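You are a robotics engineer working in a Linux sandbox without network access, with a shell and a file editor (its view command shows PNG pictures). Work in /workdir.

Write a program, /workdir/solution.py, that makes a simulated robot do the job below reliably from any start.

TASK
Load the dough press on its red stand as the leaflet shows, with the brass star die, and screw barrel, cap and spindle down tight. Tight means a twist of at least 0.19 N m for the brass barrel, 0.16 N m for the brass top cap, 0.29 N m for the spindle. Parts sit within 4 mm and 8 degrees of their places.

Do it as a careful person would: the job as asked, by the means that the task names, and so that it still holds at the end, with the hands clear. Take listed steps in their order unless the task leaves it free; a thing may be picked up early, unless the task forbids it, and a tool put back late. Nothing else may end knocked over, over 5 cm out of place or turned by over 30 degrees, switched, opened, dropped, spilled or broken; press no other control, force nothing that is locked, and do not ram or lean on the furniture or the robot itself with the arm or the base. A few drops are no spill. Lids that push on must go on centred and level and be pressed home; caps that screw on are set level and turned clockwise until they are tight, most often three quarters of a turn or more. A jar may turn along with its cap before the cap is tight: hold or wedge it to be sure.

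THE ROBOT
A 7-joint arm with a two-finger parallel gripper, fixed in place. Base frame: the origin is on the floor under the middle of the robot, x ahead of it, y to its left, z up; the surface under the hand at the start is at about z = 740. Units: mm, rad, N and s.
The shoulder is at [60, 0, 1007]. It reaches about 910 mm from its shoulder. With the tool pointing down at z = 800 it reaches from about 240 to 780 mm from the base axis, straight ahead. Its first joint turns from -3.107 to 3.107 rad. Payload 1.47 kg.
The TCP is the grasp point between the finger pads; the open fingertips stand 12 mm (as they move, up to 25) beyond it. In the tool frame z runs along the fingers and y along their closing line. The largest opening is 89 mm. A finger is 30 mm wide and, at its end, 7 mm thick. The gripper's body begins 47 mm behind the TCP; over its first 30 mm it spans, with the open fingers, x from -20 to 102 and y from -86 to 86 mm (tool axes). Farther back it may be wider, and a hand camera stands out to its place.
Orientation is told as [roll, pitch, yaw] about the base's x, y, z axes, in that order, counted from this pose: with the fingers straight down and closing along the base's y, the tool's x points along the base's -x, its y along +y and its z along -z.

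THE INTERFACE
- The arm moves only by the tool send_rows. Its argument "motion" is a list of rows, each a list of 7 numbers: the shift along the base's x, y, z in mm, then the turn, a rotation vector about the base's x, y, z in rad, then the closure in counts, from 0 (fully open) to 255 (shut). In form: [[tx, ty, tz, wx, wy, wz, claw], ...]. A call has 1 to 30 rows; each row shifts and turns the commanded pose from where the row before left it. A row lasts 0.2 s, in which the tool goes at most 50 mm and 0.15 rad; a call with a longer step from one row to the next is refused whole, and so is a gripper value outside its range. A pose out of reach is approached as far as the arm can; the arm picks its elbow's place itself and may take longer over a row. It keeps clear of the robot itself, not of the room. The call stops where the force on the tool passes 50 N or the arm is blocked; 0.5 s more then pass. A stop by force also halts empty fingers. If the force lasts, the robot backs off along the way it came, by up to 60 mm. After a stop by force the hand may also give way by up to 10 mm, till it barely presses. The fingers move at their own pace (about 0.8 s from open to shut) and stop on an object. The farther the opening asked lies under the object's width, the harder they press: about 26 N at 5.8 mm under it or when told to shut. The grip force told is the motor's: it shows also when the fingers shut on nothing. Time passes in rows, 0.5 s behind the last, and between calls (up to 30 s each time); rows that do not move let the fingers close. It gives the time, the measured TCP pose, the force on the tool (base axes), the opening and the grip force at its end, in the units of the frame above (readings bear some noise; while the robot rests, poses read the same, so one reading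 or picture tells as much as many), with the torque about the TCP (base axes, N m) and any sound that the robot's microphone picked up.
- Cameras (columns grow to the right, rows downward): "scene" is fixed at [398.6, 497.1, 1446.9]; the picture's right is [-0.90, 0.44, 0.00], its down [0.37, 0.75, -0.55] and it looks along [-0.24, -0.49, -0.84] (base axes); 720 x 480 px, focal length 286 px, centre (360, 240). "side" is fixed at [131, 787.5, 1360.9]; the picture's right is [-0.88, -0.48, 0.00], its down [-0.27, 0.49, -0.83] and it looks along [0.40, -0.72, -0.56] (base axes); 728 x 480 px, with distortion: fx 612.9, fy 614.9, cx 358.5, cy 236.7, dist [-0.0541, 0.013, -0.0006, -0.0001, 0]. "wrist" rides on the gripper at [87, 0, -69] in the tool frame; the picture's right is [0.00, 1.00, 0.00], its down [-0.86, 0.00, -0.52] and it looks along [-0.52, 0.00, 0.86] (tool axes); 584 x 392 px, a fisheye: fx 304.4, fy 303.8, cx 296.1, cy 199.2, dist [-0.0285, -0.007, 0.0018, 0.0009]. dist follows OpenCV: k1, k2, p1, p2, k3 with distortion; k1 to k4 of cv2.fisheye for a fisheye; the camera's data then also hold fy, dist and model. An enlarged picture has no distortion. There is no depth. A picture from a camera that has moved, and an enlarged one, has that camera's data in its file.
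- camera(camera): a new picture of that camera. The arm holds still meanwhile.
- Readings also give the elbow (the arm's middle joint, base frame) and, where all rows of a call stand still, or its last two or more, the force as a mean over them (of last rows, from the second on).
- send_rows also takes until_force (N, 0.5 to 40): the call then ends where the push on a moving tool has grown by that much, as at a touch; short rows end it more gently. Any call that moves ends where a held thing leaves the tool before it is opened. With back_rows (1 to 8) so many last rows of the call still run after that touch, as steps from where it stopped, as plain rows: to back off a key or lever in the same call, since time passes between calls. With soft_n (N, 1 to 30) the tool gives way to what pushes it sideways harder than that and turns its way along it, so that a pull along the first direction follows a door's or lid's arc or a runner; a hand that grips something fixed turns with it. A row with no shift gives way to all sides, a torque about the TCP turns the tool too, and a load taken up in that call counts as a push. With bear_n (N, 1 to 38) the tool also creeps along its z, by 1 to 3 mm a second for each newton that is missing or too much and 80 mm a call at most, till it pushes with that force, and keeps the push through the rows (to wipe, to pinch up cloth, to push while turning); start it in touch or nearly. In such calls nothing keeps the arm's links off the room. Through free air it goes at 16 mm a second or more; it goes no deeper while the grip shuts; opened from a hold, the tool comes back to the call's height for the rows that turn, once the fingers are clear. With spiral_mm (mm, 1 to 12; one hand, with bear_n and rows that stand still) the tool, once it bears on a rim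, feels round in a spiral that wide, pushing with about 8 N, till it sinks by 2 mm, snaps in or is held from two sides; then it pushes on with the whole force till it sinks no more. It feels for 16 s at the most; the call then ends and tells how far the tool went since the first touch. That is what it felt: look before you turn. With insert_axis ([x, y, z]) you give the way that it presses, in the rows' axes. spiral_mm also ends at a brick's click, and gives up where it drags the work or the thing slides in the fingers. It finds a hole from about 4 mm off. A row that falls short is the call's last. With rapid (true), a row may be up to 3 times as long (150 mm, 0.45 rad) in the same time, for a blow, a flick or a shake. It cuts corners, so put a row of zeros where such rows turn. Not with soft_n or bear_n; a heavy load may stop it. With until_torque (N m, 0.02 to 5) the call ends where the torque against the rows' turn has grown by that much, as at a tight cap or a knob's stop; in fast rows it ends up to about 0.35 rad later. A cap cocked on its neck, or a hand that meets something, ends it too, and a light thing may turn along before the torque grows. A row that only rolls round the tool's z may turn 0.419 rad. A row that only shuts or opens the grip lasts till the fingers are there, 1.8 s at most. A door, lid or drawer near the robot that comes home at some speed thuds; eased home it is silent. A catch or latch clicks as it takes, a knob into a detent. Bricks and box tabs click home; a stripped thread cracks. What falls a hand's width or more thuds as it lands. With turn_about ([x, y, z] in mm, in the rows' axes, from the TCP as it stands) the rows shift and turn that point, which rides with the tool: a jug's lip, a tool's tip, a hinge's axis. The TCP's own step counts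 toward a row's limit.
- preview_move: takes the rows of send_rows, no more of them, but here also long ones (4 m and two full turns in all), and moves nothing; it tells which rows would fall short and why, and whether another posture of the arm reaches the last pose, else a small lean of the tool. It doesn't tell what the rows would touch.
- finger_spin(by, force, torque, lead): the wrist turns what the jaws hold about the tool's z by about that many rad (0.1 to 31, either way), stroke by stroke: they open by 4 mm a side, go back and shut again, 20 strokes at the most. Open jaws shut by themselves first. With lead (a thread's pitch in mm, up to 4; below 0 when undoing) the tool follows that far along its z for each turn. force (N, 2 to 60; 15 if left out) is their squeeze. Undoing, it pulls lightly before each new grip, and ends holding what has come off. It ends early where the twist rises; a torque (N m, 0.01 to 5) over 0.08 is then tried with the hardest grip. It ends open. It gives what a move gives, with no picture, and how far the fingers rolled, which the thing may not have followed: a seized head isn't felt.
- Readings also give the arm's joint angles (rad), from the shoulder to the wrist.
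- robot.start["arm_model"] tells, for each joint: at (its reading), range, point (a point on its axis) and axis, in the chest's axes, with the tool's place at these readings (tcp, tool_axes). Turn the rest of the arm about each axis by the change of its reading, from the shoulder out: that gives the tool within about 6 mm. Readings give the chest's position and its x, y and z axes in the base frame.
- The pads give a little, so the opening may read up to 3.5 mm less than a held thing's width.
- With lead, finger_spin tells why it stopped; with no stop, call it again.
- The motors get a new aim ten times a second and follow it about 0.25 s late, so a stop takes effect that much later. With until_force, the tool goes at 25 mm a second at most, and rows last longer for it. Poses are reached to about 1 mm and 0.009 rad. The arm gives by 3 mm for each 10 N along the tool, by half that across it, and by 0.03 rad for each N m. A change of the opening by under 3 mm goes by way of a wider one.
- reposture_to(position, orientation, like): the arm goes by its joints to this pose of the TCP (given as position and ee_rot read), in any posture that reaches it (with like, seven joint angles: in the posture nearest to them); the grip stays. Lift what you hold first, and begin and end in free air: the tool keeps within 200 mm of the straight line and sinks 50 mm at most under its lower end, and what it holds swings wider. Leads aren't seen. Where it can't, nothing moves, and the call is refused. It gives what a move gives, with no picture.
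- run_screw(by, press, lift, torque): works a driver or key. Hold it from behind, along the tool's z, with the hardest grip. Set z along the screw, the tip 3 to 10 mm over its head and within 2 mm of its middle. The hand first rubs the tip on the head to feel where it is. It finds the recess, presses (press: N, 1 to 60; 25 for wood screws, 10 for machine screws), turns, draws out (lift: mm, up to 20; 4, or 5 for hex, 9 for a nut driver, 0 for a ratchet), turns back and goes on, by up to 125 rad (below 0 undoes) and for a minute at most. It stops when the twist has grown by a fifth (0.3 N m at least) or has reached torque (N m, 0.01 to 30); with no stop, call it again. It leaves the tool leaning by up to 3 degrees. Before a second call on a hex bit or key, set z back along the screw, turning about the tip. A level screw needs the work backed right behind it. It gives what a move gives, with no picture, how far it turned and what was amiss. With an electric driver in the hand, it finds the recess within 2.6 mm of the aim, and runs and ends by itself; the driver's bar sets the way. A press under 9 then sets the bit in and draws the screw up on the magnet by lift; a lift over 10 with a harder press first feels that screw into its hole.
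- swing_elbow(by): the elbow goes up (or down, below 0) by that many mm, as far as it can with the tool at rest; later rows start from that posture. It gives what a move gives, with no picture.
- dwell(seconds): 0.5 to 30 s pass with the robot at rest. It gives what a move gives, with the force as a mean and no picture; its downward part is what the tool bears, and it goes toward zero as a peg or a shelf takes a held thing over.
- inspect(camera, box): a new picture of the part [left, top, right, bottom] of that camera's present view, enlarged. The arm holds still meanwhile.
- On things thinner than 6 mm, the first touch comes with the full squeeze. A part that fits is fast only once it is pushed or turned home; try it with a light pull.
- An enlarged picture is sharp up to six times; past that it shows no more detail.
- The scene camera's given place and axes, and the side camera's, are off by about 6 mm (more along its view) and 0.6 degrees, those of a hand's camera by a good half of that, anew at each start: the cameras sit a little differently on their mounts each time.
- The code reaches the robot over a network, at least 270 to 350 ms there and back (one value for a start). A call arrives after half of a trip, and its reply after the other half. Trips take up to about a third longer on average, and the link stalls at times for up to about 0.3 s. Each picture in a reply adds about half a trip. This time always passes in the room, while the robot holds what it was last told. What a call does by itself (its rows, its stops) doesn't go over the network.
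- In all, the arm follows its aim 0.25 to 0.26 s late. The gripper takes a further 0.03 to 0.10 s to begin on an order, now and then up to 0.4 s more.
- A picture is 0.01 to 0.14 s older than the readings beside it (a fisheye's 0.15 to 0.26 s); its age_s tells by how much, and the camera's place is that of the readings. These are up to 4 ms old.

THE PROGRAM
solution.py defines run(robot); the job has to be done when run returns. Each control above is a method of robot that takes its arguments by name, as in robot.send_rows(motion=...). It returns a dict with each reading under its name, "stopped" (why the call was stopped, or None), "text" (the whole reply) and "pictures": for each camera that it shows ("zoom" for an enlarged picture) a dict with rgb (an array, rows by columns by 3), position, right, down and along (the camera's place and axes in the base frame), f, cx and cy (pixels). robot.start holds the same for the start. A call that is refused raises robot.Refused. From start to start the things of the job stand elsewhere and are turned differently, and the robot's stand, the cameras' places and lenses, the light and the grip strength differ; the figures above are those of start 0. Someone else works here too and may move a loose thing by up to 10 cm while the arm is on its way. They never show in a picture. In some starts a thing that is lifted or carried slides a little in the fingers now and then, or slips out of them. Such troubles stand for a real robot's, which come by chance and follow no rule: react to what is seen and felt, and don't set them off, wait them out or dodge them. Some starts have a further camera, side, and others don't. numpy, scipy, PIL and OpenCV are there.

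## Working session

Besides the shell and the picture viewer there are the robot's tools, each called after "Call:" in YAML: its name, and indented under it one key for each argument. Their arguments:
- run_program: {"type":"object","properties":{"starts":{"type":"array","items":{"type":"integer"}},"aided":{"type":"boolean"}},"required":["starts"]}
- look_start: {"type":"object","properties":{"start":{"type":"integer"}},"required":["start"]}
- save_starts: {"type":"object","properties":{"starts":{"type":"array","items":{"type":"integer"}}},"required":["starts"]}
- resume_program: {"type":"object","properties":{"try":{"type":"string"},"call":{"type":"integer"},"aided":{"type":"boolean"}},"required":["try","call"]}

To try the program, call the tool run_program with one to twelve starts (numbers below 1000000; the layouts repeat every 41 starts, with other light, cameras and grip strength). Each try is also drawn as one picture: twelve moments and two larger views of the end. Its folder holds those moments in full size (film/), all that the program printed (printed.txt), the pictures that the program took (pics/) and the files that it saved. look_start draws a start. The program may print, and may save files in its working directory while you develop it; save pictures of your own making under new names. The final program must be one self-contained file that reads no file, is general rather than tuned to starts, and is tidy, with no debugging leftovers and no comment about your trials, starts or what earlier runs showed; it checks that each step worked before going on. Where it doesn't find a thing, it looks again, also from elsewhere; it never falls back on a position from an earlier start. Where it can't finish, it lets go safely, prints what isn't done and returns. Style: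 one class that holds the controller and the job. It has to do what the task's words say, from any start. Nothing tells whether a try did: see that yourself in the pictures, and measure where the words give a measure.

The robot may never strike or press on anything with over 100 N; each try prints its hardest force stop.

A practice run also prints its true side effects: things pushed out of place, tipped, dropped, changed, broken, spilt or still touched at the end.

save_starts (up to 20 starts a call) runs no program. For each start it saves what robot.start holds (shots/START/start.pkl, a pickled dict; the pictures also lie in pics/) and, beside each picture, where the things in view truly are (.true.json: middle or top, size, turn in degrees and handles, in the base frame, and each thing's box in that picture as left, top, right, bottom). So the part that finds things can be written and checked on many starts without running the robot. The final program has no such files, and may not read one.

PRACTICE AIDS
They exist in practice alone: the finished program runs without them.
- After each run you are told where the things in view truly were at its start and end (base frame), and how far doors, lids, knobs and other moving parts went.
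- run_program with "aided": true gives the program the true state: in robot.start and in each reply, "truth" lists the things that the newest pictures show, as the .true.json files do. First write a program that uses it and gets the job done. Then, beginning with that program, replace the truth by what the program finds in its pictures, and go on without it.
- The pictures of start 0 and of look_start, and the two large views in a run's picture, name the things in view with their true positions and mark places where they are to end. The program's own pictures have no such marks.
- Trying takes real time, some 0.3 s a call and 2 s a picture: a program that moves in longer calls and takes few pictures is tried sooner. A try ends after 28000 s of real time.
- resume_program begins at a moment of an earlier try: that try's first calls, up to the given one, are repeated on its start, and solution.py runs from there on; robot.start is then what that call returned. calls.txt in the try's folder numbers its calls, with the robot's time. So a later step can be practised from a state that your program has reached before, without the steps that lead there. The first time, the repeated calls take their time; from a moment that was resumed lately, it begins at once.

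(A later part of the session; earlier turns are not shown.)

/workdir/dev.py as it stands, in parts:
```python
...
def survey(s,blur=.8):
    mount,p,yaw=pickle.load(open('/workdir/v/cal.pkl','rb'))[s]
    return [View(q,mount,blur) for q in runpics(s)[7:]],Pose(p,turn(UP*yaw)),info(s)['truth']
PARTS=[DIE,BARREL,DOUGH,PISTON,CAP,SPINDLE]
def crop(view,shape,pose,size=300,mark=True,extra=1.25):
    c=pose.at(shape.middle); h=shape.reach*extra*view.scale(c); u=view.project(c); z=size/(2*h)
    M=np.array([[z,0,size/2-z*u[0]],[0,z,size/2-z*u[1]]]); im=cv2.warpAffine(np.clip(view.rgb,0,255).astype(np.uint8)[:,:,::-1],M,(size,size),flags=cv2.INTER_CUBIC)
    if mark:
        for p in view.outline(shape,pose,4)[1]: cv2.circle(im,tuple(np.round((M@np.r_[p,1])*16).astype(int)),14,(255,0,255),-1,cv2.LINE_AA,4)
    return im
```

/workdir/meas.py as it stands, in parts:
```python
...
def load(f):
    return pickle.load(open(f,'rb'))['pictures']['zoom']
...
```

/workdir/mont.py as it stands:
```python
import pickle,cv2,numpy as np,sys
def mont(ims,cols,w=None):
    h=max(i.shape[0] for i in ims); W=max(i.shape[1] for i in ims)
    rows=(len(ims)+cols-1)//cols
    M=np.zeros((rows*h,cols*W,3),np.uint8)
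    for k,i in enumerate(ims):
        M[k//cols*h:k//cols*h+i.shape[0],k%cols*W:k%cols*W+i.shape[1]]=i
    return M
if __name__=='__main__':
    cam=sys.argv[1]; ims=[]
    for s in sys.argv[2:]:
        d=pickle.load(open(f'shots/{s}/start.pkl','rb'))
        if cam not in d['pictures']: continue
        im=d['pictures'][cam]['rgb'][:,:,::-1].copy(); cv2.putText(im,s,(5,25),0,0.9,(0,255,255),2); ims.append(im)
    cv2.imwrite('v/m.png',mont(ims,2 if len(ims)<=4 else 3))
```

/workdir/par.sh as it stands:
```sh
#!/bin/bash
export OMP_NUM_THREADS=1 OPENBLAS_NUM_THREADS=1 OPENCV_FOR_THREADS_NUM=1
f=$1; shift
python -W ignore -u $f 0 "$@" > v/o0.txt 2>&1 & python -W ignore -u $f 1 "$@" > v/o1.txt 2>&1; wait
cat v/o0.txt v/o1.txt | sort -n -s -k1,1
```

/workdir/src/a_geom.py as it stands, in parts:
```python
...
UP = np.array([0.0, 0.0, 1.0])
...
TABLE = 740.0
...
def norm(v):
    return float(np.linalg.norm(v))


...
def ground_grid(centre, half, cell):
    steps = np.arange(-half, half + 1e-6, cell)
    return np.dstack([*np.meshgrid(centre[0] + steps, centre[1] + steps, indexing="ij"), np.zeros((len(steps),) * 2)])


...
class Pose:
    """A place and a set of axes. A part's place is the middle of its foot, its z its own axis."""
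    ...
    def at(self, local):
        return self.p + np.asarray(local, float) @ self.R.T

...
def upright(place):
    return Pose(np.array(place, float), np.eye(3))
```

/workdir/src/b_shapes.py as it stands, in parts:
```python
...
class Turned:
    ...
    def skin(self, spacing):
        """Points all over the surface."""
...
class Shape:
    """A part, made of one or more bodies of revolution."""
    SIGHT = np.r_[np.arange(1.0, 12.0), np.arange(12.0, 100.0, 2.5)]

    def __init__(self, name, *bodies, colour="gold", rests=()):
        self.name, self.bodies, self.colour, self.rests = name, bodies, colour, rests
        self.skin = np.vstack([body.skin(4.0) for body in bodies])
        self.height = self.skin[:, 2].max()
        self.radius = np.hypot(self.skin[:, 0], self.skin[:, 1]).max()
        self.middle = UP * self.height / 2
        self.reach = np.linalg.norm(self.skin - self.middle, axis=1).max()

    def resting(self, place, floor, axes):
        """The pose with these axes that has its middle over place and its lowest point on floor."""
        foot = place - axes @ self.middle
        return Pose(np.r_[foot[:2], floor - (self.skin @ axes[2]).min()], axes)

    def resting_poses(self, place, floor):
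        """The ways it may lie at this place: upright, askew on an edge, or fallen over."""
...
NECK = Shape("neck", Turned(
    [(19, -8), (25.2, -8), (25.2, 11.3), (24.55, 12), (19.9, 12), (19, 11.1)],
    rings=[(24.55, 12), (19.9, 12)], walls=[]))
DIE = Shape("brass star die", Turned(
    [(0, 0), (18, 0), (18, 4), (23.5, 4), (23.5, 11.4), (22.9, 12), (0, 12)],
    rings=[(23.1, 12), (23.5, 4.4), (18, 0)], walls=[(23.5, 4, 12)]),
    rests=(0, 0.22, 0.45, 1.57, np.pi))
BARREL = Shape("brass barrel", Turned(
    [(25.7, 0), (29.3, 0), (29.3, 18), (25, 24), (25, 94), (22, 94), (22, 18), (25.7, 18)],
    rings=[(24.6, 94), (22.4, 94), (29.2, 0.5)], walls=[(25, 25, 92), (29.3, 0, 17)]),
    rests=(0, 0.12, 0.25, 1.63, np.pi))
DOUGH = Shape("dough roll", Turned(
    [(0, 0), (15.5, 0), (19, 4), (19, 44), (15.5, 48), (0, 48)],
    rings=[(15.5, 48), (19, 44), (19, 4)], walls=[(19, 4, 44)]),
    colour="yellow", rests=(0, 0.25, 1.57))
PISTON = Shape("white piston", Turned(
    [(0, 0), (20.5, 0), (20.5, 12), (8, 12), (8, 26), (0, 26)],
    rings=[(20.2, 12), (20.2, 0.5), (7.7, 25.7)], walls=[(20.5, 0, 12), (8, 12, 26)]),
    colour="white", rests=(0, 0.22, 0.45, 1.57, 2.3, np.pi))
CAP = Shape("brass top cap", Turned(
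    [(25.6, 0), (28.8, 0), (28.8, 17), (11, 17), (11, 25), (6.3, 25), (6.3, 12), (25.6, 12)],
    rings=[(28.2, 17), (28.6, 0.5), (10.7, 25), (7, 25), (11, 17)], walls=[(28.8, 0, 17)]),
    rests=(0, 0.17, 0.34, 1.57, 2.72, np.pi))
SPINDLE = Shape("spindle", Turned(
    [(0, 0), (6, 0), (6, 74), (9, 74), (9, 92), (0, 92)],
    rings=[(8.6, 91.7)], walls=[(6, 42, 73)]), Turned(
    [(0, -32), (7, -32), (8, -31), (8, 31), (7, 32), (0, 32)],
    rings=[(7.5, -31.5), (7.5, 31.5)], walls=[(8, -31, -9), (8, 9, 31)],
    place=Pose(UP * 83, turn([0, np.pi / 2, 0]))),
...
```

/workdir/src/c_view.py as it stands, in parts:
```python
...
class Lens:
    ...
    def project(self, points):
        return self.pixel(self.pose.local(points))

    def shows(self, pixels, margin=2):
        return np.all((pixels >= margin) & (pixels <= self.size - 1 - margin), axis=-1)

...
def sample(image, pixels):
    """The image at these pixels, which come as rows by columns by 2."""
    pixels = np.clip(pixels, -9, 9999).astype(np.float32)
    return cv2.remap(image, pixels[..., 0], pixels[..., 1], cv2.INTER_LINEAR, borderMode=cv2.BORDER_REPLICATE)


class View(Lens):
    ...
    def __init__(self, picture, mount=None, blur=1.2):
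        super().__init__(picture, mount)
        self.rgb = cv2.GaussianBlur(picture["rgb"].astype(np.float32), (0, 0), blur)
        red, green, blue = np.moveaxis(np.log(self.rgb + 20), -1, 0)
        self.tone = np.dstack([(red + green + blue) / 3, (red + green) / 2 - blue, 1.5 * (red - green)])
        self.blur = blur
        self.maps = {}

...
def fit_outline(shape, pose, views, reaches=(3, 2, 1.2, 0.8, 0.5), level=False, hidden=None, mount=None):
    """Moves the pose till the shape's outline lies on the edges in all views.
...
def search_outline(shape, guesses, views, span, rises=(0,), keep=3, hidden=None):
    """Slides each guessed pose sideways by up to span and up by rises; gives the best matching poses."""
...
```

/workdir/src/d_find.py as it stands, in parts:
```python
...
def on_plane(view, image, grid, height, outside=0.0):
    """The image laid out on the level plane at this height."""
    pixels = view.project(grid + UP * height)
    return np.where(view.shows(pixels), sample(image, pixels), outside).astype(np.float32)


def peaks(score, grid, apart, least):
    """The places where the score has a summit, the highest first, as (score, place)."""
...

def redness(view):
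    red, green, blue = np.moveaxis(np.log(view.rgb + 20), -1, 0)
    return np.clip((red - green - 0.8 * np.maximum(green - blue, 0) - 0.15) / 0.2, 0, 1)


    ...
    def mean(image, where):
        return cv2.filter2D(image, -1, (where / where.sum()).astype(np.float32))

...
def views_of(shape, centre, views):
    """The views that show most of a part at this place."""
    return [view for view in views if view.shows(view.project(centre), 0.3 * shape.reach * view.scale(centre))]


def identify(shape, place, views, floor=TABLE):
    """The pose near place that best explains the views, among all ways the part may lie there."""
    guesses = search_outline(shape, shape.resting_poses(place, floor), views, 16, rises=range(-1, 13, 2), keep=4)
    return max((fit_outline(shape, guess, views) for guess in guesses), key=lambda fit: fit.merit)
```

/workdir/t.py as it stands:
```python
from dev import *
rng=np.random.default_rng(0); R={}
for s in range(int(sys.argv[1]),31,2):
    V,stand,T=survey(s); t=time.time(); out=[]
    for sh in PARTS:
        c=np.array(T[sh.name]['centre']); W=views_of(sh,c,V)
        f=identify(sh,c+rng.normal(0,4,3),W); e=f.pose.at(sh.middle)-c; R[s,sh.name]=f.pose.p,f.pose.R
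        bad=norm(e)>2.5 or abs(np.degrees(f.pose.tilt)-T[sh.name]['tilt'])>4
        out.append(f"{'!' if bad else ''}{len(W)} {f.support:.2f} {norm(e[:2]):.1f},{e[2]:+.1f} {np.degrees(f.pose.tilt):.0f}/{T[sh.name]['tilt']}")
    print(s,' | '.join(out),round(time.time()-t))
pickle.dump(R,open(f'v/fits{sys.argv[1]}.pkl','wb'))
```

View /workdir/v/m1.png

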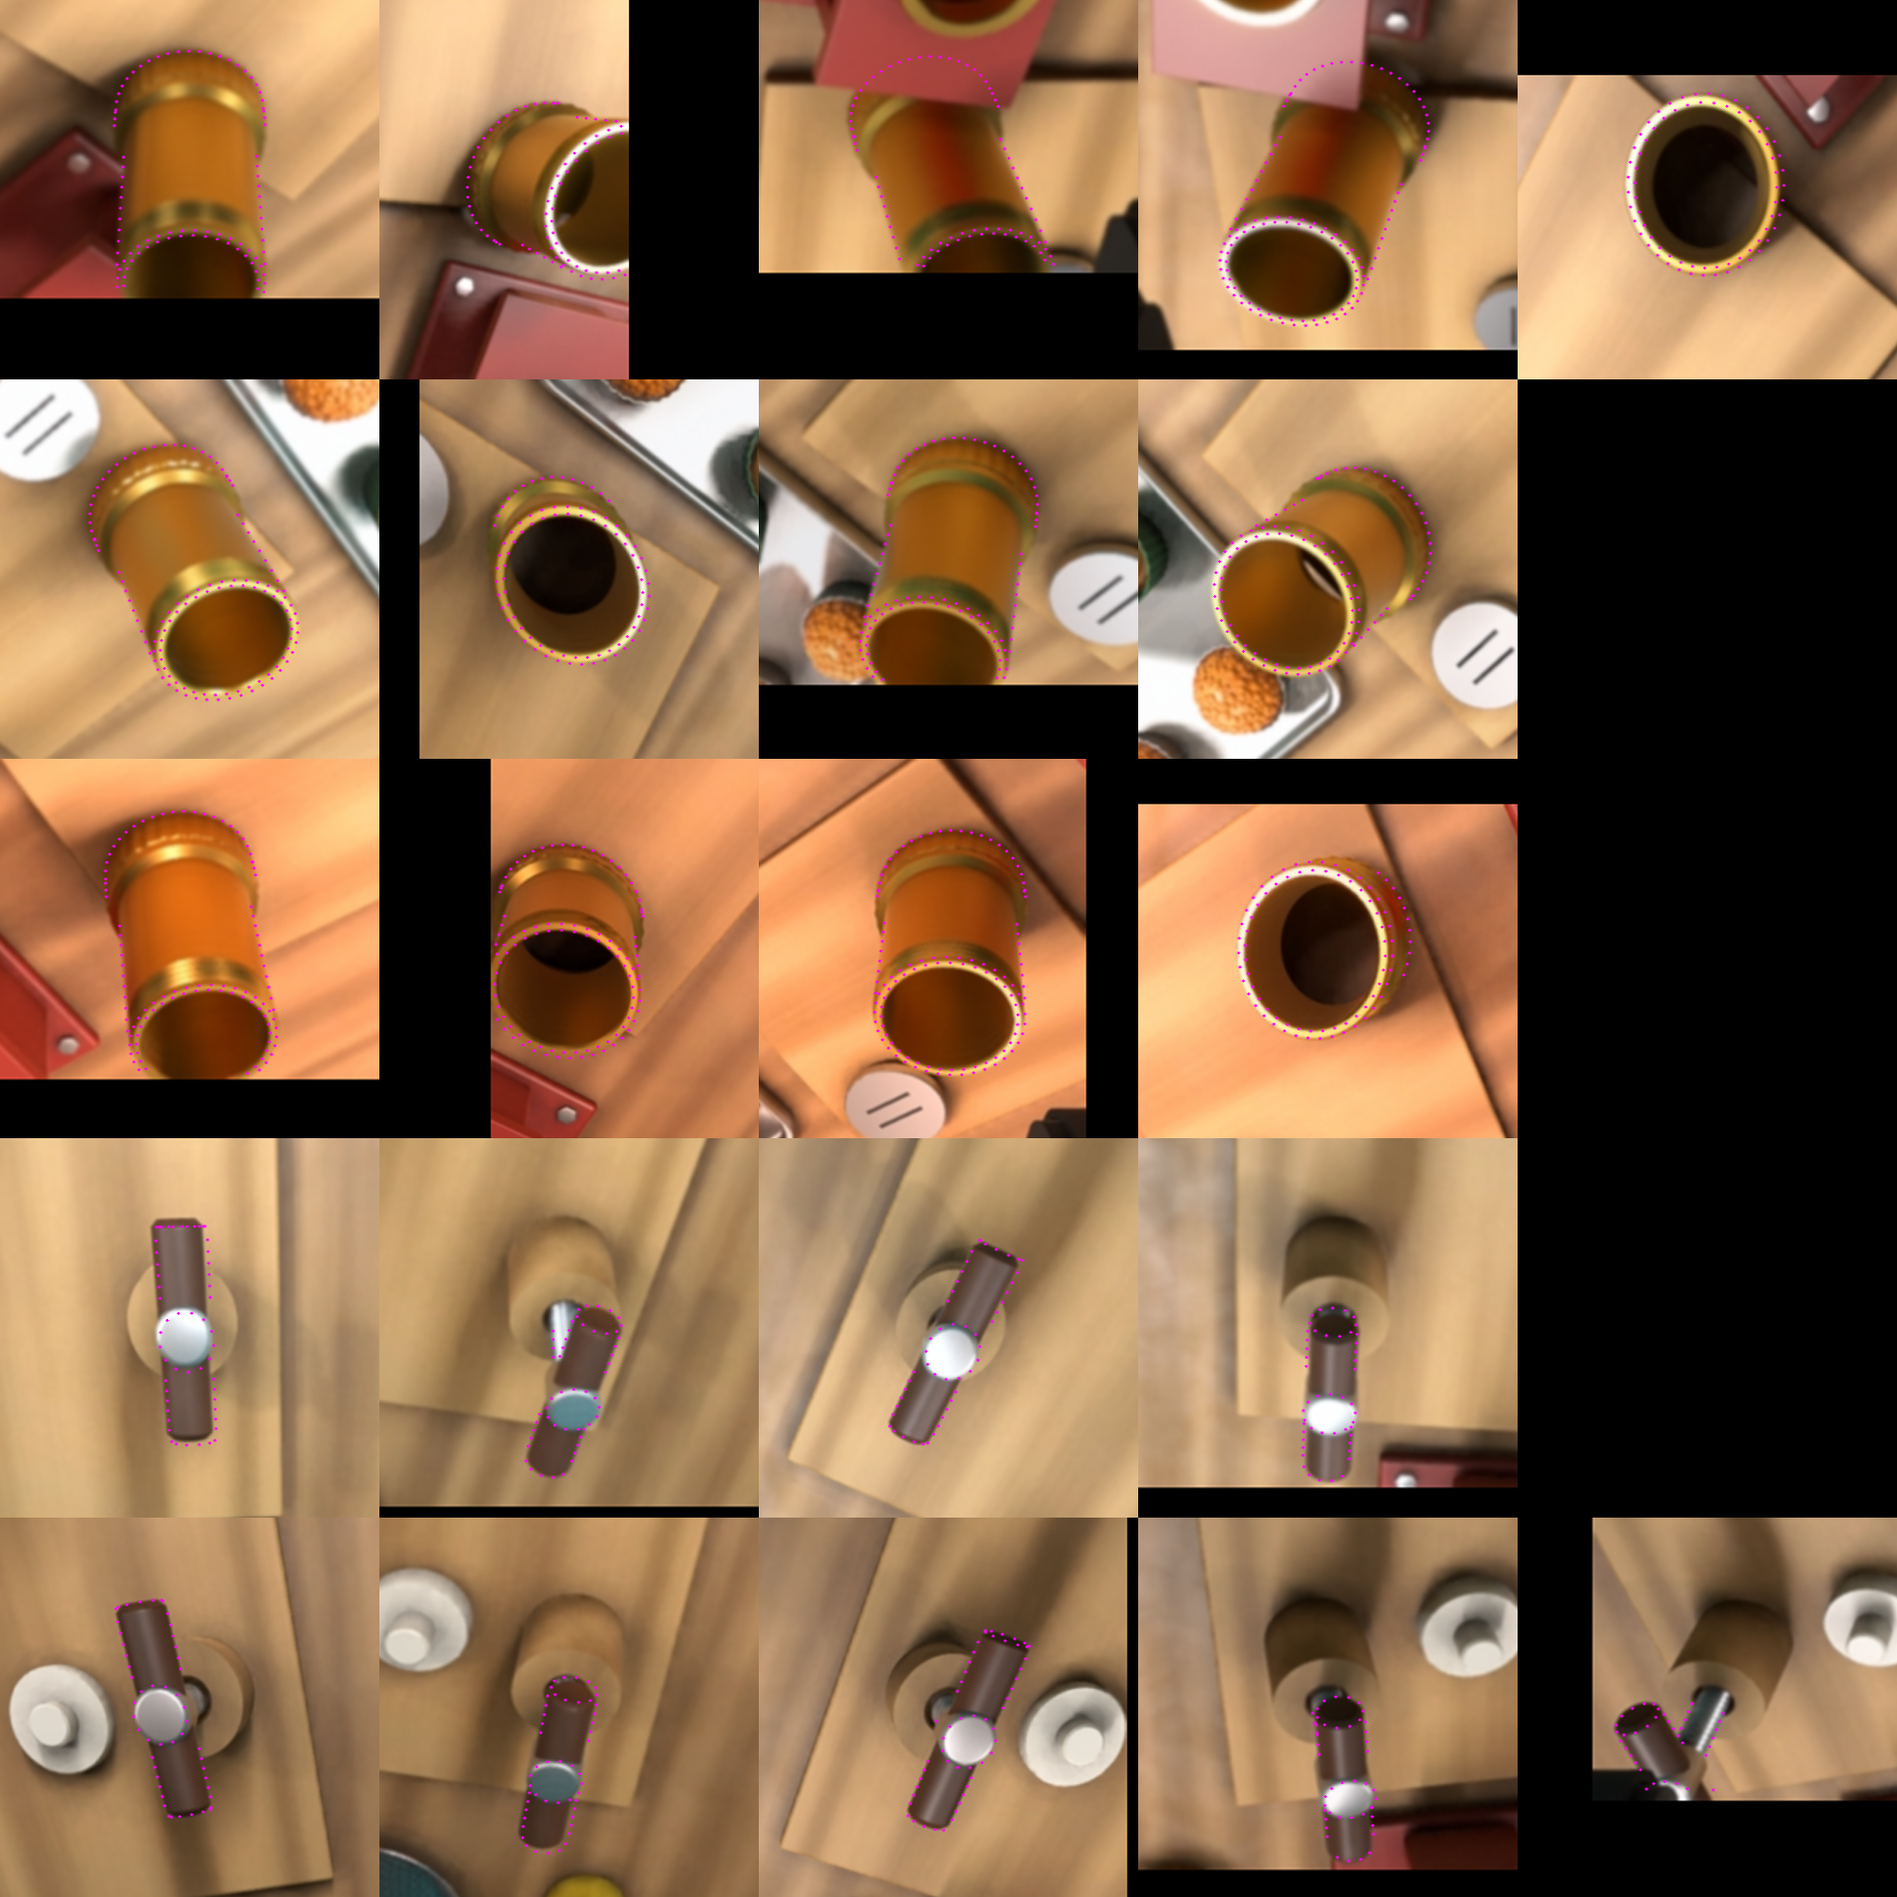

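```bash
cd /workdir; ./par.sh t.py | grep '!' | awk -F'|' '{printf "%s:", $1+0; for(i=1;i<=NF;i++) if($i ~ /!/) printf " [%d]%s", i, $i; print ""}'; cat > t2.py <<'E'
from dev import *
R={**pickle.load(open('v/fits0.pkl','rb')),**pickle.load(open('v/fits1.pkl','rb'))}
D={}
for s in range(31):
    V,stand,T=survey(s)
    L=[np.log(v.rgb+20) for v in V]
    F=[np.dstack([l[...,0]-l[...,1],l[...,1]-l[...,2],l.mean(2)-np.median(l.mean(2))]) for l in L]
    al=np.vstack([c[::8,::8].reshape(-1,3) for c in F]); wood=np.median(al,0); D.setdefault('all',[]).append(al[::5]-wood); D.setdefault('wood',[]).append(wood[None])
    for sh in PARTS+[None]:
        pose=Pose(*R[s,sh.name]) if sh else upright(T['steel ribbon die']['centre']-UP*7); q=sh or DIE
        pts=pose.at(q.middle+(q.skin-q.middle)*.85) if sh is not SPINDLE else pose.at([[x,y,83] for x in np.r_[-30:-12:2,12:30:2] for y in(-4,0,4)])
        for v,f in zip(V,F):
            if v in views_of(q,pose.at(q.middle),V):
                u=v.project(pts); u=u[v.shows(u)]
                if len(u): D.setdefault(sh.name if sh else 'steel',[]).append(sample(f,u[None])[0][::max(1,len(u)//100)]-wood)
print(np.percentile(np.vstack(D.pop('wood')),[0,10,50,90,100],axis=0))
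ims=[]
for k,x in D.items():
    x=np.vstack(x)
    for a,b in((0,1),(2,1)):
        h=np.histogram2d(x[:,b],x[:,a],200,[[-.6,1.4],[-1,1]])[0][::-1]; h=np.log1p(h)/np.log1p(h.max())
        im=cv2.resize(cv2.applyColorMap((h*255).astype(np.uint8),cv2.COLORMAP_INFERNO),(400,400),interpolation=0)
        for g in range(0,400,40): im[g]=(70,70,70); im[:,g]=(70,70,70)
        im[280]=(0,160,0); im[:,200]=(0,160,0); cv2.putText(im,k+(' rg' if a==0 else ' L'),(5,15),0,.5,(255,255,255)); ims.append(im)
cv2.imwrite('v/m1.png',mont(ims,4))
E
python t2.py
```

```text
1: [5] !2 0.78 1.2,-2.2 16/15 
2: [3] !3 0.80 0.9,+2.9 1/0  [6] !4 0.65 2.5,+0.6 3/0 8
4: [3] !3 0.81 0.7,+2.5 1/0 
5: [6] !5 0.78 2.5,+0.9 3/0 8
6: [1]6 !5 0.83 0.4,+2.5 1/0  [3] !3 0.82 0.1,+3.6 0/0  [4] !4 0.80 0.2,+2.6 1/0  [6] !5 0.63 2.0,+2.2 3/0 9
7: [2] !3 0.68 1.5,+2.2 14/14 
9: [3] !2 0.77 1.0,+2.5 0/0 
14: [3] !3 0.76 0.3,+3.6 1/0  [6] !4 0.73 3.7,+1.4 4/0 7
15: [4] !3 0.87 0.5,+2.8 1/0  [5] !3 0.87 0.9,+2.6 2/0 
22: [3] !4 0.71 1.5,+2.8 1/0  [6] !4 0.69 2.8,+1.0 3/0 8
30: [5] !3 0.93 1.0,+2.8 2/0 
[[ 0.155  0.219 -0.   ]
 [ 0.174  0.26   0.   ]
 [ 0.214  0.296  0.001]
 [ 0.25   0.334  0.001]
 [ 0.394  0.358  0.001]]
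```

View /workdir/v/m1.png

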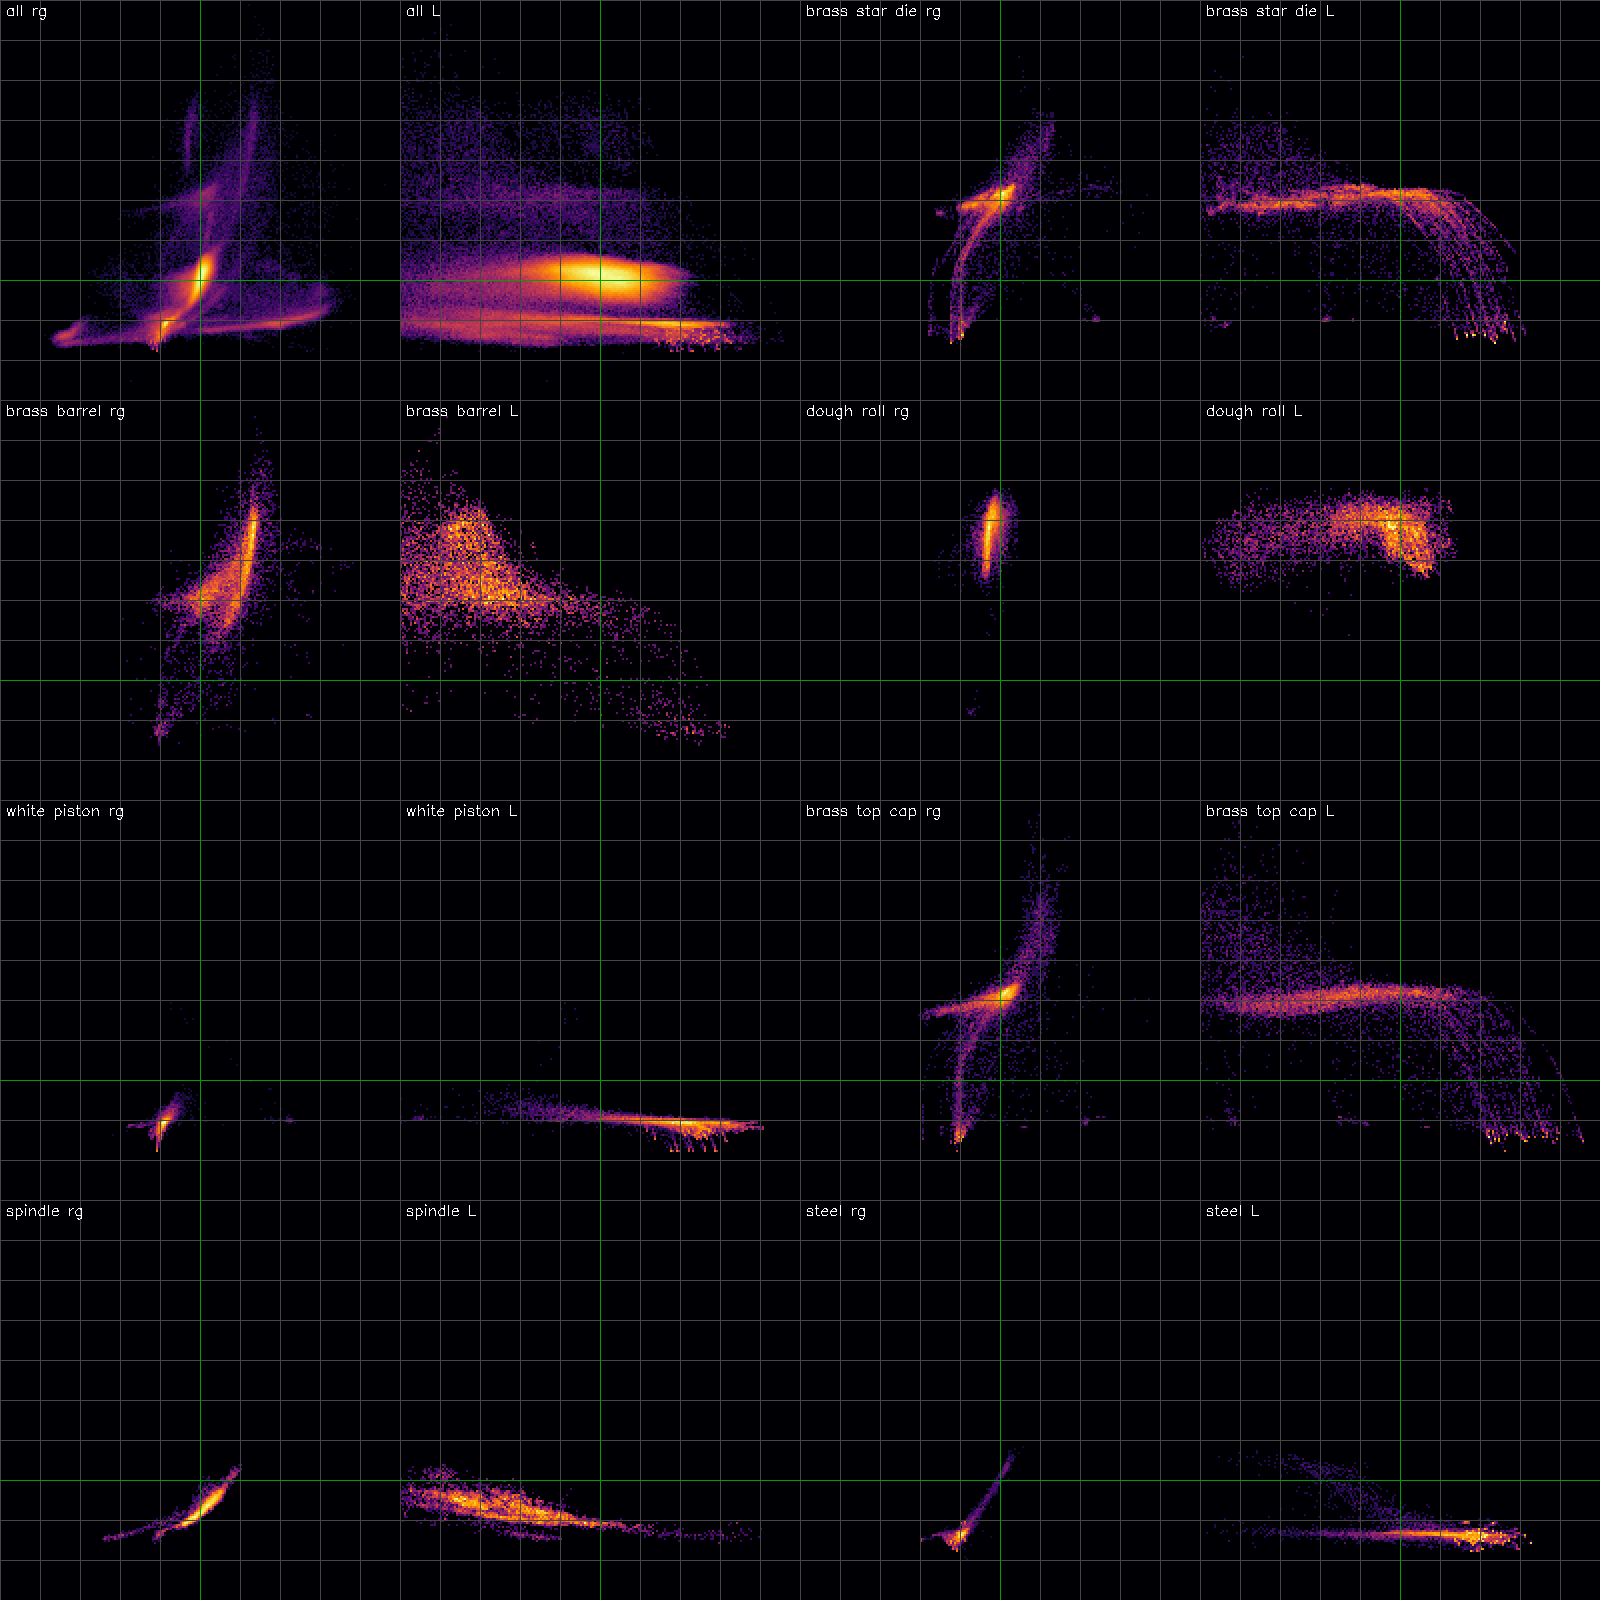

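```bash
cd /workdir; python - <<'E'
s=open('src/c_view.py').read()
s=s.replace("""        self.rgb = cv2.GaussianBlur(picture["rgb"].astype(np.float32), (0, 0), blur)
        red, green, blue = np.moveaxis(np.log(self.rgb + 20), -1, 0)
        self.tone = np.dstack([(red + green + blue) / 3, (red + green) / 2 - blue, 1.5 * (red - green)])
        self.blur = blur
""","""        self.rgb = cv2.GaussianBlur(picture["rgb"].astype(np.float32), (0, 0), blur)
        red, green, blue = np.moveaxis(np.log(self.rgb + 20), -1, 0)
        self.light, self.hue = (red + green + blue) / 3, np.dstack([red - green, green - blue])
        self.tone = np.dstack([self.light, (red + green) / 2 - blue, 1.5 * (red - green)])
""")
open('src/c_view.py','w').write(s)
s=open('src/b_shapes.py').read()
s=s.replace('''colour="gold", rests=()):''','''colour="gold", rests=()):''')
s=s.replace('''        self.reach = np.linalg.norm(self.skin - self.middle, axis=1).max()
''','''        self.reach = np.linalg.norm(self.skin - self.middle, axis=1).max()
        self.coloured = bodies[-1].skin(4.0)
        self.mark = (self.coloured.min(0) + self.coloured.max(0)) / 2
''')
s=s.replace("has its middle over place","has its mark over place").replace("foot = place - axes @ self.middle","foot = place - axes @ self.mark")
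s=s.replace('''"""A part, made of one or more bodies of revolution."""''','''"""A part, made of bodies of revolution. The last one has the colour, and its middle is the mark.

    rests are the tilts at which the part can lie still.
    """''')
open('src/b_shapes.py','w').write(s)
s=open('src/d_find.py').read()
s=s.replace('''def redness(view):
    red, green, blue = np.moveaxis(np.log(view.rgb + 20), -1, 0)
    return np.clip((red - green - 0.8 * np.maximum(green - blue, 0) - 0.15) / 0.2, 0, 1)
''','''def ramp(values, start, end):
    return np.clip((values - start) / (end - start), 0, 1).astype(np.float32)


def redness(view):
    return ramp(view.hue[..., 0] - 0.8 * np.maximum(view.hue[..., 1], 0), 0.15, 0.35)


def wood_hue(views):
    return np.median(np.vstack([view.hue[::8, ::8].reshape(-1, 2) for view in views]), axis=0)


def colour_map(view, colour, wood):
    """How far each pixel has this colour. Hues count from the table's, which takes out the colour cast."""
    red, yellow = np.moveaxis(view.hue - wood, -1, 0)
    light = view.light - np.median(view.light[::8, ::8])
    if colour == "gold":
        return ramp(yellow - 0.5 * red, 0.15, 0.3) * ramp(yellow, 0.1, 0.25)
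    if colour == "yellow":
        return ramp(yellow - 1.5 * red, 0.45, 0.6) * ramp(yellow, 0.42, 0.55)
    if colour == "white":
        return ramp(np.hypot(red + 0.18, (yellow + 0.24) * 0.7), 0.14, 0.08) * ramp(light, -0.8, -0.5)
    return ramp(0.8 * red - yellow, 0.06, 0.11) * ramp(np.abs(red - 0.04), 0.19, 0.12) * ramp(light, -0.05, -0.25)
''')
i=s.index('def identify')
s=s[:i]+'''def identify(shape, place, views, floor=TABLE):
    """The pose near place that best explains the views, among all ways the part may lie there."""
    guesses = search_outline(shape, shape.resting_poses(place, floor), views, 18, rises=range(-1, 13, 2), keep=4)
    return max((fit_outline(shape, guess, views) for guess in guesses), key=lambda fit: fit.merit)


def colour_share(shape, pose, views, wood):
    """How much of the part has its colour, leaving out the views with most glare."""
    points = pose.at(shape.mark + 0.85 * (shape.coloured - shape.mark))
    shares = sorted(sample(colour_map(view, shape.colour, wood), view.project(points)[None]).mean() for view in views)
    return float(np.mean(shares[len(shares) // 2:]))


def colour_spots(shape, views, wood, grid, known):
    """Places with the part's colour, the best first, leaving out what the known things explain."""
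    maps = [colour_map(view, shape.colour, wood) for view in views]
    for view, image in zip(views, maps):
        for points in known:
            pixels = view.project(points)
            if view.shows(pixels).any():
                cv2.fillConvexPoly(image, cv2.convexHull(pixels.astype(np.int32)), 0)
    spread = 0.45 * np.linalg.norm(shape.coloured - shape.mark, axis=1).max() / (grid[1, 0, 0] - grid[0, 0, 0])
    spots = []
    for height in {5 * round(pose.at(shape.mark)[2] / 5 + 1) for pose in shape.resting_poses(UP, TABLE)}:
        layers = np.array([on_plane(view, image, grid, height, np.nan) for view, image in zip(views, maps)])
        mean = np.nansum(layers, axis=0) / np.maximum(np.isfinite(layers).sum(0), 2).astype(np.float32)
        score = cv2.GaussianBlur(mean ** 2, (0, 0), spread) - 0.8 * cv2.GaussianBlur(mean ** 2, (0, 0), 2.2 * spread)
        spots += [(value, place + UP * height) for value, place in peaks(score, grid, 20, 0.03)]
    places = []
    for _, place in sorted(spots, key=lambda spot: -spot[0]):
        if all(norm((place - other)[:2]) > 18 for other in places):
            places.append(place)
    return places
'''
open('src/d_find.py','w').write(s)
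E
cat > t.py <<'E'
from dev import *
for s in range(int(sys.argv[1]),31,2):
    V,stand,T=survey(s); t=time.time(); out=[]; wood=wood_hue(V); grid=ground_grid(stand.at([0,-40,0]),520,3)
    known=[stand.at(NECK.skin)]
    for sh in (DOUGH,BARREL,CAP,DIE,PISTON,SPINDLE):
        c=np.array(T[sh.name]['centre']); res=[]
        for k,p in enumerate(colour_spots(sh,V,wood,grid,known)[:6]):
            W=views_of(sh,p,V)
            if len(W)<2: continue
            f=identify(sh,p,W); cs=colour_share(sh,f.pose,W,wood)
            res.append((f.merit*cs,k,norm(f.pose.at(sh.middle)-c),f.support,cs,f.pose))
        res.sort(key=lambda r:-r[0]); tr=[r for r in res if r[2]<6]; fa=[r for r in res if r[2]>=25]
        known.append(res[0][5].at(sh.skin))
        out.append(('!' if res[0][2]>6 else '')+(f'#{min(r[1] for r in tr)} {tr[0][3]:.2f} {tr[0][4]:.2f}' if tr else 'MISS')+(f' / {fa[0][3]:.2f} {fa[0][4]:.2f}' if fa else ' / -'))
    print(s,' | '.join(out),round(time.time()-t))
E
./par.sh t.py
```

```text
0 #0 0.79 0.99 / - | #0 0.94 0.99 / 0.62 0.75 | #0 0.96 0.98 / 0.44 0.74 | #0 1.00 0.99 / 0.60 0.43 | #3 0.88 0.98 / 0.40 0.95 | #1 0.87 0.64 / 0.51 0.29 29
1 #0 0.80 1.00 / - | #0 0.72 0.98 / 0.39 0.97 | #0 0.80 0.97 / 0.50 0.37 | #0 0.97 0.99 / 0.72 0.65 | #1 0.87 1.00 / 0.39 0.98 | #0 0.70 0.70 / 0.40 0.43 27
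2 #0 0.80 1.00 / - | #0 0.83 0.99 / 0.36 0.56 | #0 0.96 0.97 / 0.41 0.78 | #0 0.94 1.00 / 0.62 0.59 | #1 0.79 1.00 / 0.46 1.00 | #0 0.68 0.65 / 0.46 0.32 29
3 #0 0.77 1.00 / - | #0 0.78 0.99 / 0.42 0.31 | #0 0.92 0.99 / 0.42 0.71 | #0 0.95 0.96 / 0.56 0.57 | #1 0.89 1.00 / 0.40 1.00 | #0 0.80 0.71 / 0.43 0.30 28
4 #0 0.81 1.00 / - | #0 0.64 0.92 / 0.39 0.58 | #0 0.84 0.99 / 0.44 0.65 | #1 0.86 0.99 / 0.52 0.63 | #1 0.82 1.00 / 0.49 1.00 | #3 0.74 0.68 / 0.30 0.22 31
5 #0 0.86 1.00 / - | #0 0.82 0.99 / 0.35 0.57 | #0 0.96 0.99 / 0.49 0.75 | #0 0.97 0.99 / 0.58 0.49 | #0 0.90 1.00 / 0.44 0.96 | #0 0.79 0.70 / 0.45 0.19 27
6 #0 0.74 1.00 / - | #0 0.69 0.94 / 0.43 0.55 | #1 0.76 0.97 / 0.44 0.79 | #0 0.82 0.99 / 0.63 0.51 | #1 0.79 1.00 / 0.48 1.00 | #4 0.59 0.62 / 0.34 0.08 34
7 #0 0.66 1.00 / - | #0 0.70 0.98 / 0.34 0.67 | #0 0.85 0.94 / 0.39 0.62 | #1 0.66 0.91 / 0.58 0.48 | #0 0.63 1.00 / 0.38 1.00 | #0 0.61 0.70 / 0.32 0.38 32
8 #0 0.81 1.00 / - | #0 0.84 0.99 / 0.39 0.57 | #0 0.93 0.96 / 0.41 0.72 | #0 0.98 1.00 / 0.57 0.54 | #1 0.88 1.00 / 0.42 0.96 | #0 0.83 0.71 / 0.47 0.30 28
9 #0 0.76 1.00 / - | #0 0.77 0.98 / 0.48 0.77 | #0 0.95 0.99 / 0.47 0.27 | !MISS / 0.57 0.39 | #1 0.74 0.99 / 0.41 0.99 | #0 0.71 0.66 / 0.51 0.34 27
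10 #0 0.73 1.00 / 0.36 0.22 | #0 0.69 0.99 / 0.53 0.69 | #1 0.93 0.94 / 0.55 0.36 | #0 0.90 0.98 / 0.67 0.58 | #0 0.87 1.00 / 0.44 0.97 | #0 0.78 0.70 / 0.43 0.16 28
11 #0 0.64 1.00 / - | #0 0.73 0.94 / 0.52 0.46 | #1 0.83 0.99 / 0.46 0.61 | #0 0.93 0.99 / 0.47 0.61 | #1 0.70 1.00 / 0.52 1.00 | #0 0.71 0.68 / 0.47 0.38 29
12 #0 0.71 1.00 / - | #0 0.70 0.95 / 0.47 0.13 | #1 0.85 0.92 / 0.40 0.76 | #0 0.88 1.00 / 0.60 0.47 | #1 0.87 1.00 / 0.46 1.00 | #0 0.63 0.69 / 0.44 0.33 28
13 #0 0.79 1.00 / 0.38 0.19 | #0 0.80 0.98 / 0.36 0.51 | #1 0.81 0.84 / 0.42 0.70 | #0 0.94 0.99 / 0.63 0.54 | #1 0.93 1.00 / 0.46 1.00 | #0 0.78 0.55 / 0.47 0.32 27
14 #0 0.72 1.00 / 0.38 0.29 | #0 0.73 0.99 / 0.39 0.91 | #1 0.84 0.98 / 0.50 0.25 | #0 0.78 0.90 / 0.53 0.44 | !MISS / 0.38 1.00 | #0 0.71 0.72 / 0.48 0.37 28
15 #0 0.78 1.00 / - | #0 0.63 1.00 / 0.41 0.72 | #1 0.85 0.99 / 0.45 0.76 | #0 0.91 1.00 / 0.57 0.47 | #1 0.87 1.00 / 0.44 1.00 | #1 0.72 0.69 / 0.46 0.35 28
16 #0 0.91 1.00 / 0.30 0.15 | #0 0.75 0.99 / 0.36 0.81 | #0 0.89 0.98 / 0.47 0.77 | #0 0.98 1.00 / 0.54 0.57 | #1 0.86 1.00 / 0.52 1.00 | #1 0.77 0.70 / 0.50 0.25 28
17 #0 0.79 1.00 / - | #0 0.80 0.97 / 0.36 0.59 | #0 0.92 0.92 / 0.58 0.44 | #2 0.97 0.99 / 0.68 0.61 | !MISS / 0.41 0.94 | #0 0.80 0.72 / 0.35 0.10 28
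18 #0 0.86 1.00 / 0.62 0.31 | #0 0.76 0.99 / 0.45 0.39 | #0 0.86 0.98 / 0.39 0.76 | !MISS / 0.74 0.58 | #1 0.91 1.00 / 0.47 1.00 | #0 0.74 0.70 / 0.44 0.27 23
19 #0 0.82 1.00 / - | #0 0.81 0.95 / 0.36 0.53 | #1 0.94 0.92 / 0.49 0.50 | #0 0.95 0.99 / 0.53 0.68 | #0 0.90 1.00 / 0.47 1.00 | #0 0.85 0.71 / 0.49 0.06 29
20 #0 0.85 0.99 / - | #0 0.67 0.96 / 0.57 0.63 | #0 0.91 0.98 / 0.45 0.72 | #0 0.99 0.98 / 0.63 0.54 | #1 0.79 1.00 / 0.38 1.00 | #0 0.70 0.69 / 0.40 0.35 24
21 #0 0.79 1.00 / - | #0 0.76 0.99 / 0.41 0.85 | #0 0.85 0.99 / 0.51 0.35 | #2 0.93 0.96 / 0.66 0.43 | #0 0.85 1.00 / 0.43 1.00 | #0 0.73 0.67 / 0.50 0.00 25
22 #0 0.72 1.00 / - | #0 0.83 0.99 / 0.37 0.74 | #0 0.87 0.97 / 0.55 0.73 | #1 0.94 1.00 / 0.59 0.62 | #1 0.72 1.00 / 0.42 0.98 | #0 0.66 0.70 / 0.51 0.25 29
23 #0 0.79 1.00 / 0.40 0.08 | #0 0.76 0.98 / 0.55 0.54 | #0 0.91 0.99 / 0.53 0.37 | #0 0.97 0.97 / 0.54 0.64 | #1 0.89 1.00 / 0.49 1.00 | #0 0.82 0.72 / 0.55 0.29 29
24 #0 0.83 1.00 / 0.47 0.16 | #0 0.77 0.94 / 0.47 0.75 | #0 0.95 0.98 / 0.55 0.41 | #0 1.00 0.98 / 0.62 0.60 | #0 0.86 0.97 / 0.41 0.94 | #0 0.80 0.75 / 0.44 0.41 28
25 #0 0.72 1.00 / - | #0 0.83 0.98 / 0.41 0.64 | #0 0.96 0.91 / 0.52 0.30 | #5 0.96 0.62 / 0.60 0.48 | #2 0.75 1.00 / 0.44 0.98 | #1 0.79 0.67 / 0.39 0.22 26
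26 #0 0.82 1.00 / - | #0 0.75 0.96 / 0.32 0.53 | #1 0.90 0.99 / 0.47 0.75 | #0 0.96 1.00 / 0.56 0.46 | #1 0.84 1.00 / 0.48 0.97 | #0 0.79 0.64 / 0.40 0.39 24
27 #0 0.74 1.00 / - | #0 0.72 0.99 / 0.49 0.34 | #0 0.86 0.99 / 0.42 0.67 | #0 0.93 0.99 / 0.57 0.63 | #1 0.76 1.00 / 0.41 1.00 | #0 0.57 0.63 / 0.47 0.36 25
28 #0 0.78 1.00 / - | #0 0.80 0.98 / 0.71 0.16 | #0 0.93 0.99 / 0.45 0.79 | #0 0.93 0.99 / 0.55 0.52 | #1 0.92 1.00 / 0.47 0.96 | #0 0.81 0.73 / 0.33 0.28 28
29 #0 0.82 1.00 / - | #0 0.73 0.98 / 0.53 0.23 | #1 0.87 0.99 / 0.51 0.40 | #0 0.84 1.00 / 0.55 0.50 | #0 0.87 1.00 / 0.41 1.00 | #1 0.78 0.65 / 0.41 0.36 28
30 #0 0.84 1.00 / - | #0 0.76 0.98 / 0.50 0.75 | #0 0.92 0.98 / 0.49 0.72 | #0 0.95 0.98 / 0.58 0.60 | #1 0.86 1.00 / 0.52 1.00 | #2 0.73 0.67 / 0.41 0.40 24
```

```bash
cd /workdir; cat > t2.py <<'E'
from dev import *
R={**pickle.load(open('v/fits0.pkl','rb')),**pickle.load(open('v/fits1.pkl','rb'))}
ims=[]
for s,sh in ((9,DIE),(18,DIE),(25,DIE),(7,DIE),(14,PISTON),(17,PISTON)):
    V,stand,T=survey(s); pose=Pose(*R[s,sh.name]); W=views_of(sh,pose.at(sh.middle),V); wood=wood_hue(V)
    r=[crop(v,sh,pose,220,False,1.6) for v in W[:6]]; ims+=r+[r[0]*0]*(6-len(r))
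    print(s,wood,[(sample(v.hue,v.project(pose.at([[[14,0,12]]])))[0,0]-wood).round(2) for v in W], colour_share(sh,pose,W,wood))
cv2.imwrite('v/m1.png',mont(ims,6))
E
python t2.py
```

```text
9 [0.243 0.306] [array([-0.22, -0.08], dtype=float32), array([-0.04,  0.41], dtype=float32), array([-0.15,  0.16], dtype=float32), array([-0.18,  0.13], dtype=float32)] 0.5790031552314758
18 [0.19  0.279] [array([-0.19, -0.27], dtype=float32), array([-0.13,  0.38], dtype=float32), array([-0.19, -0.28], dtype=float32), array([-0.19, -0.28], dtype=float32)] 0.5568861961364746
25 [0.2   0.294] [array([-0.19,  0.12], dtype=float32), array([-0.04,  0.4 ], dtype=float32), array([-0.2 , -0.29], dtype=float32), array([-0.2 , -0.29], dtype=float32)] 0.6163350343704224
7 [0.218 0.346] [array([0.11, 0.35], dtype=float32), array([0.02, 0.47], dtype=float32), array([0.04, 0.44], dtype=float32), array([-0.11,  0.3 ], dtype=float32), array([-0.24, -0.29], dtype=float32), array([-0.08,  0.43], dtype=float32)] 0.9127922058105469
14 [0.176 0.252] [array([-0.18, -0.19], dtype=float32), array([-0.2 , -0.24], dtype=float32), array([-0.18, -0.25], dtype=float32), array([-0.19, -0.23], dtype=float32)] 1.0
17 [0.394 0.358] [array([-0.31, -0.22], dtype=float32), array([-0.18, -0.21], dtype=float32), array([-0.26, -0.22], dtype=float32), array([-0.21, -0.24], dtype=float32)] 0.975925087928772
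```

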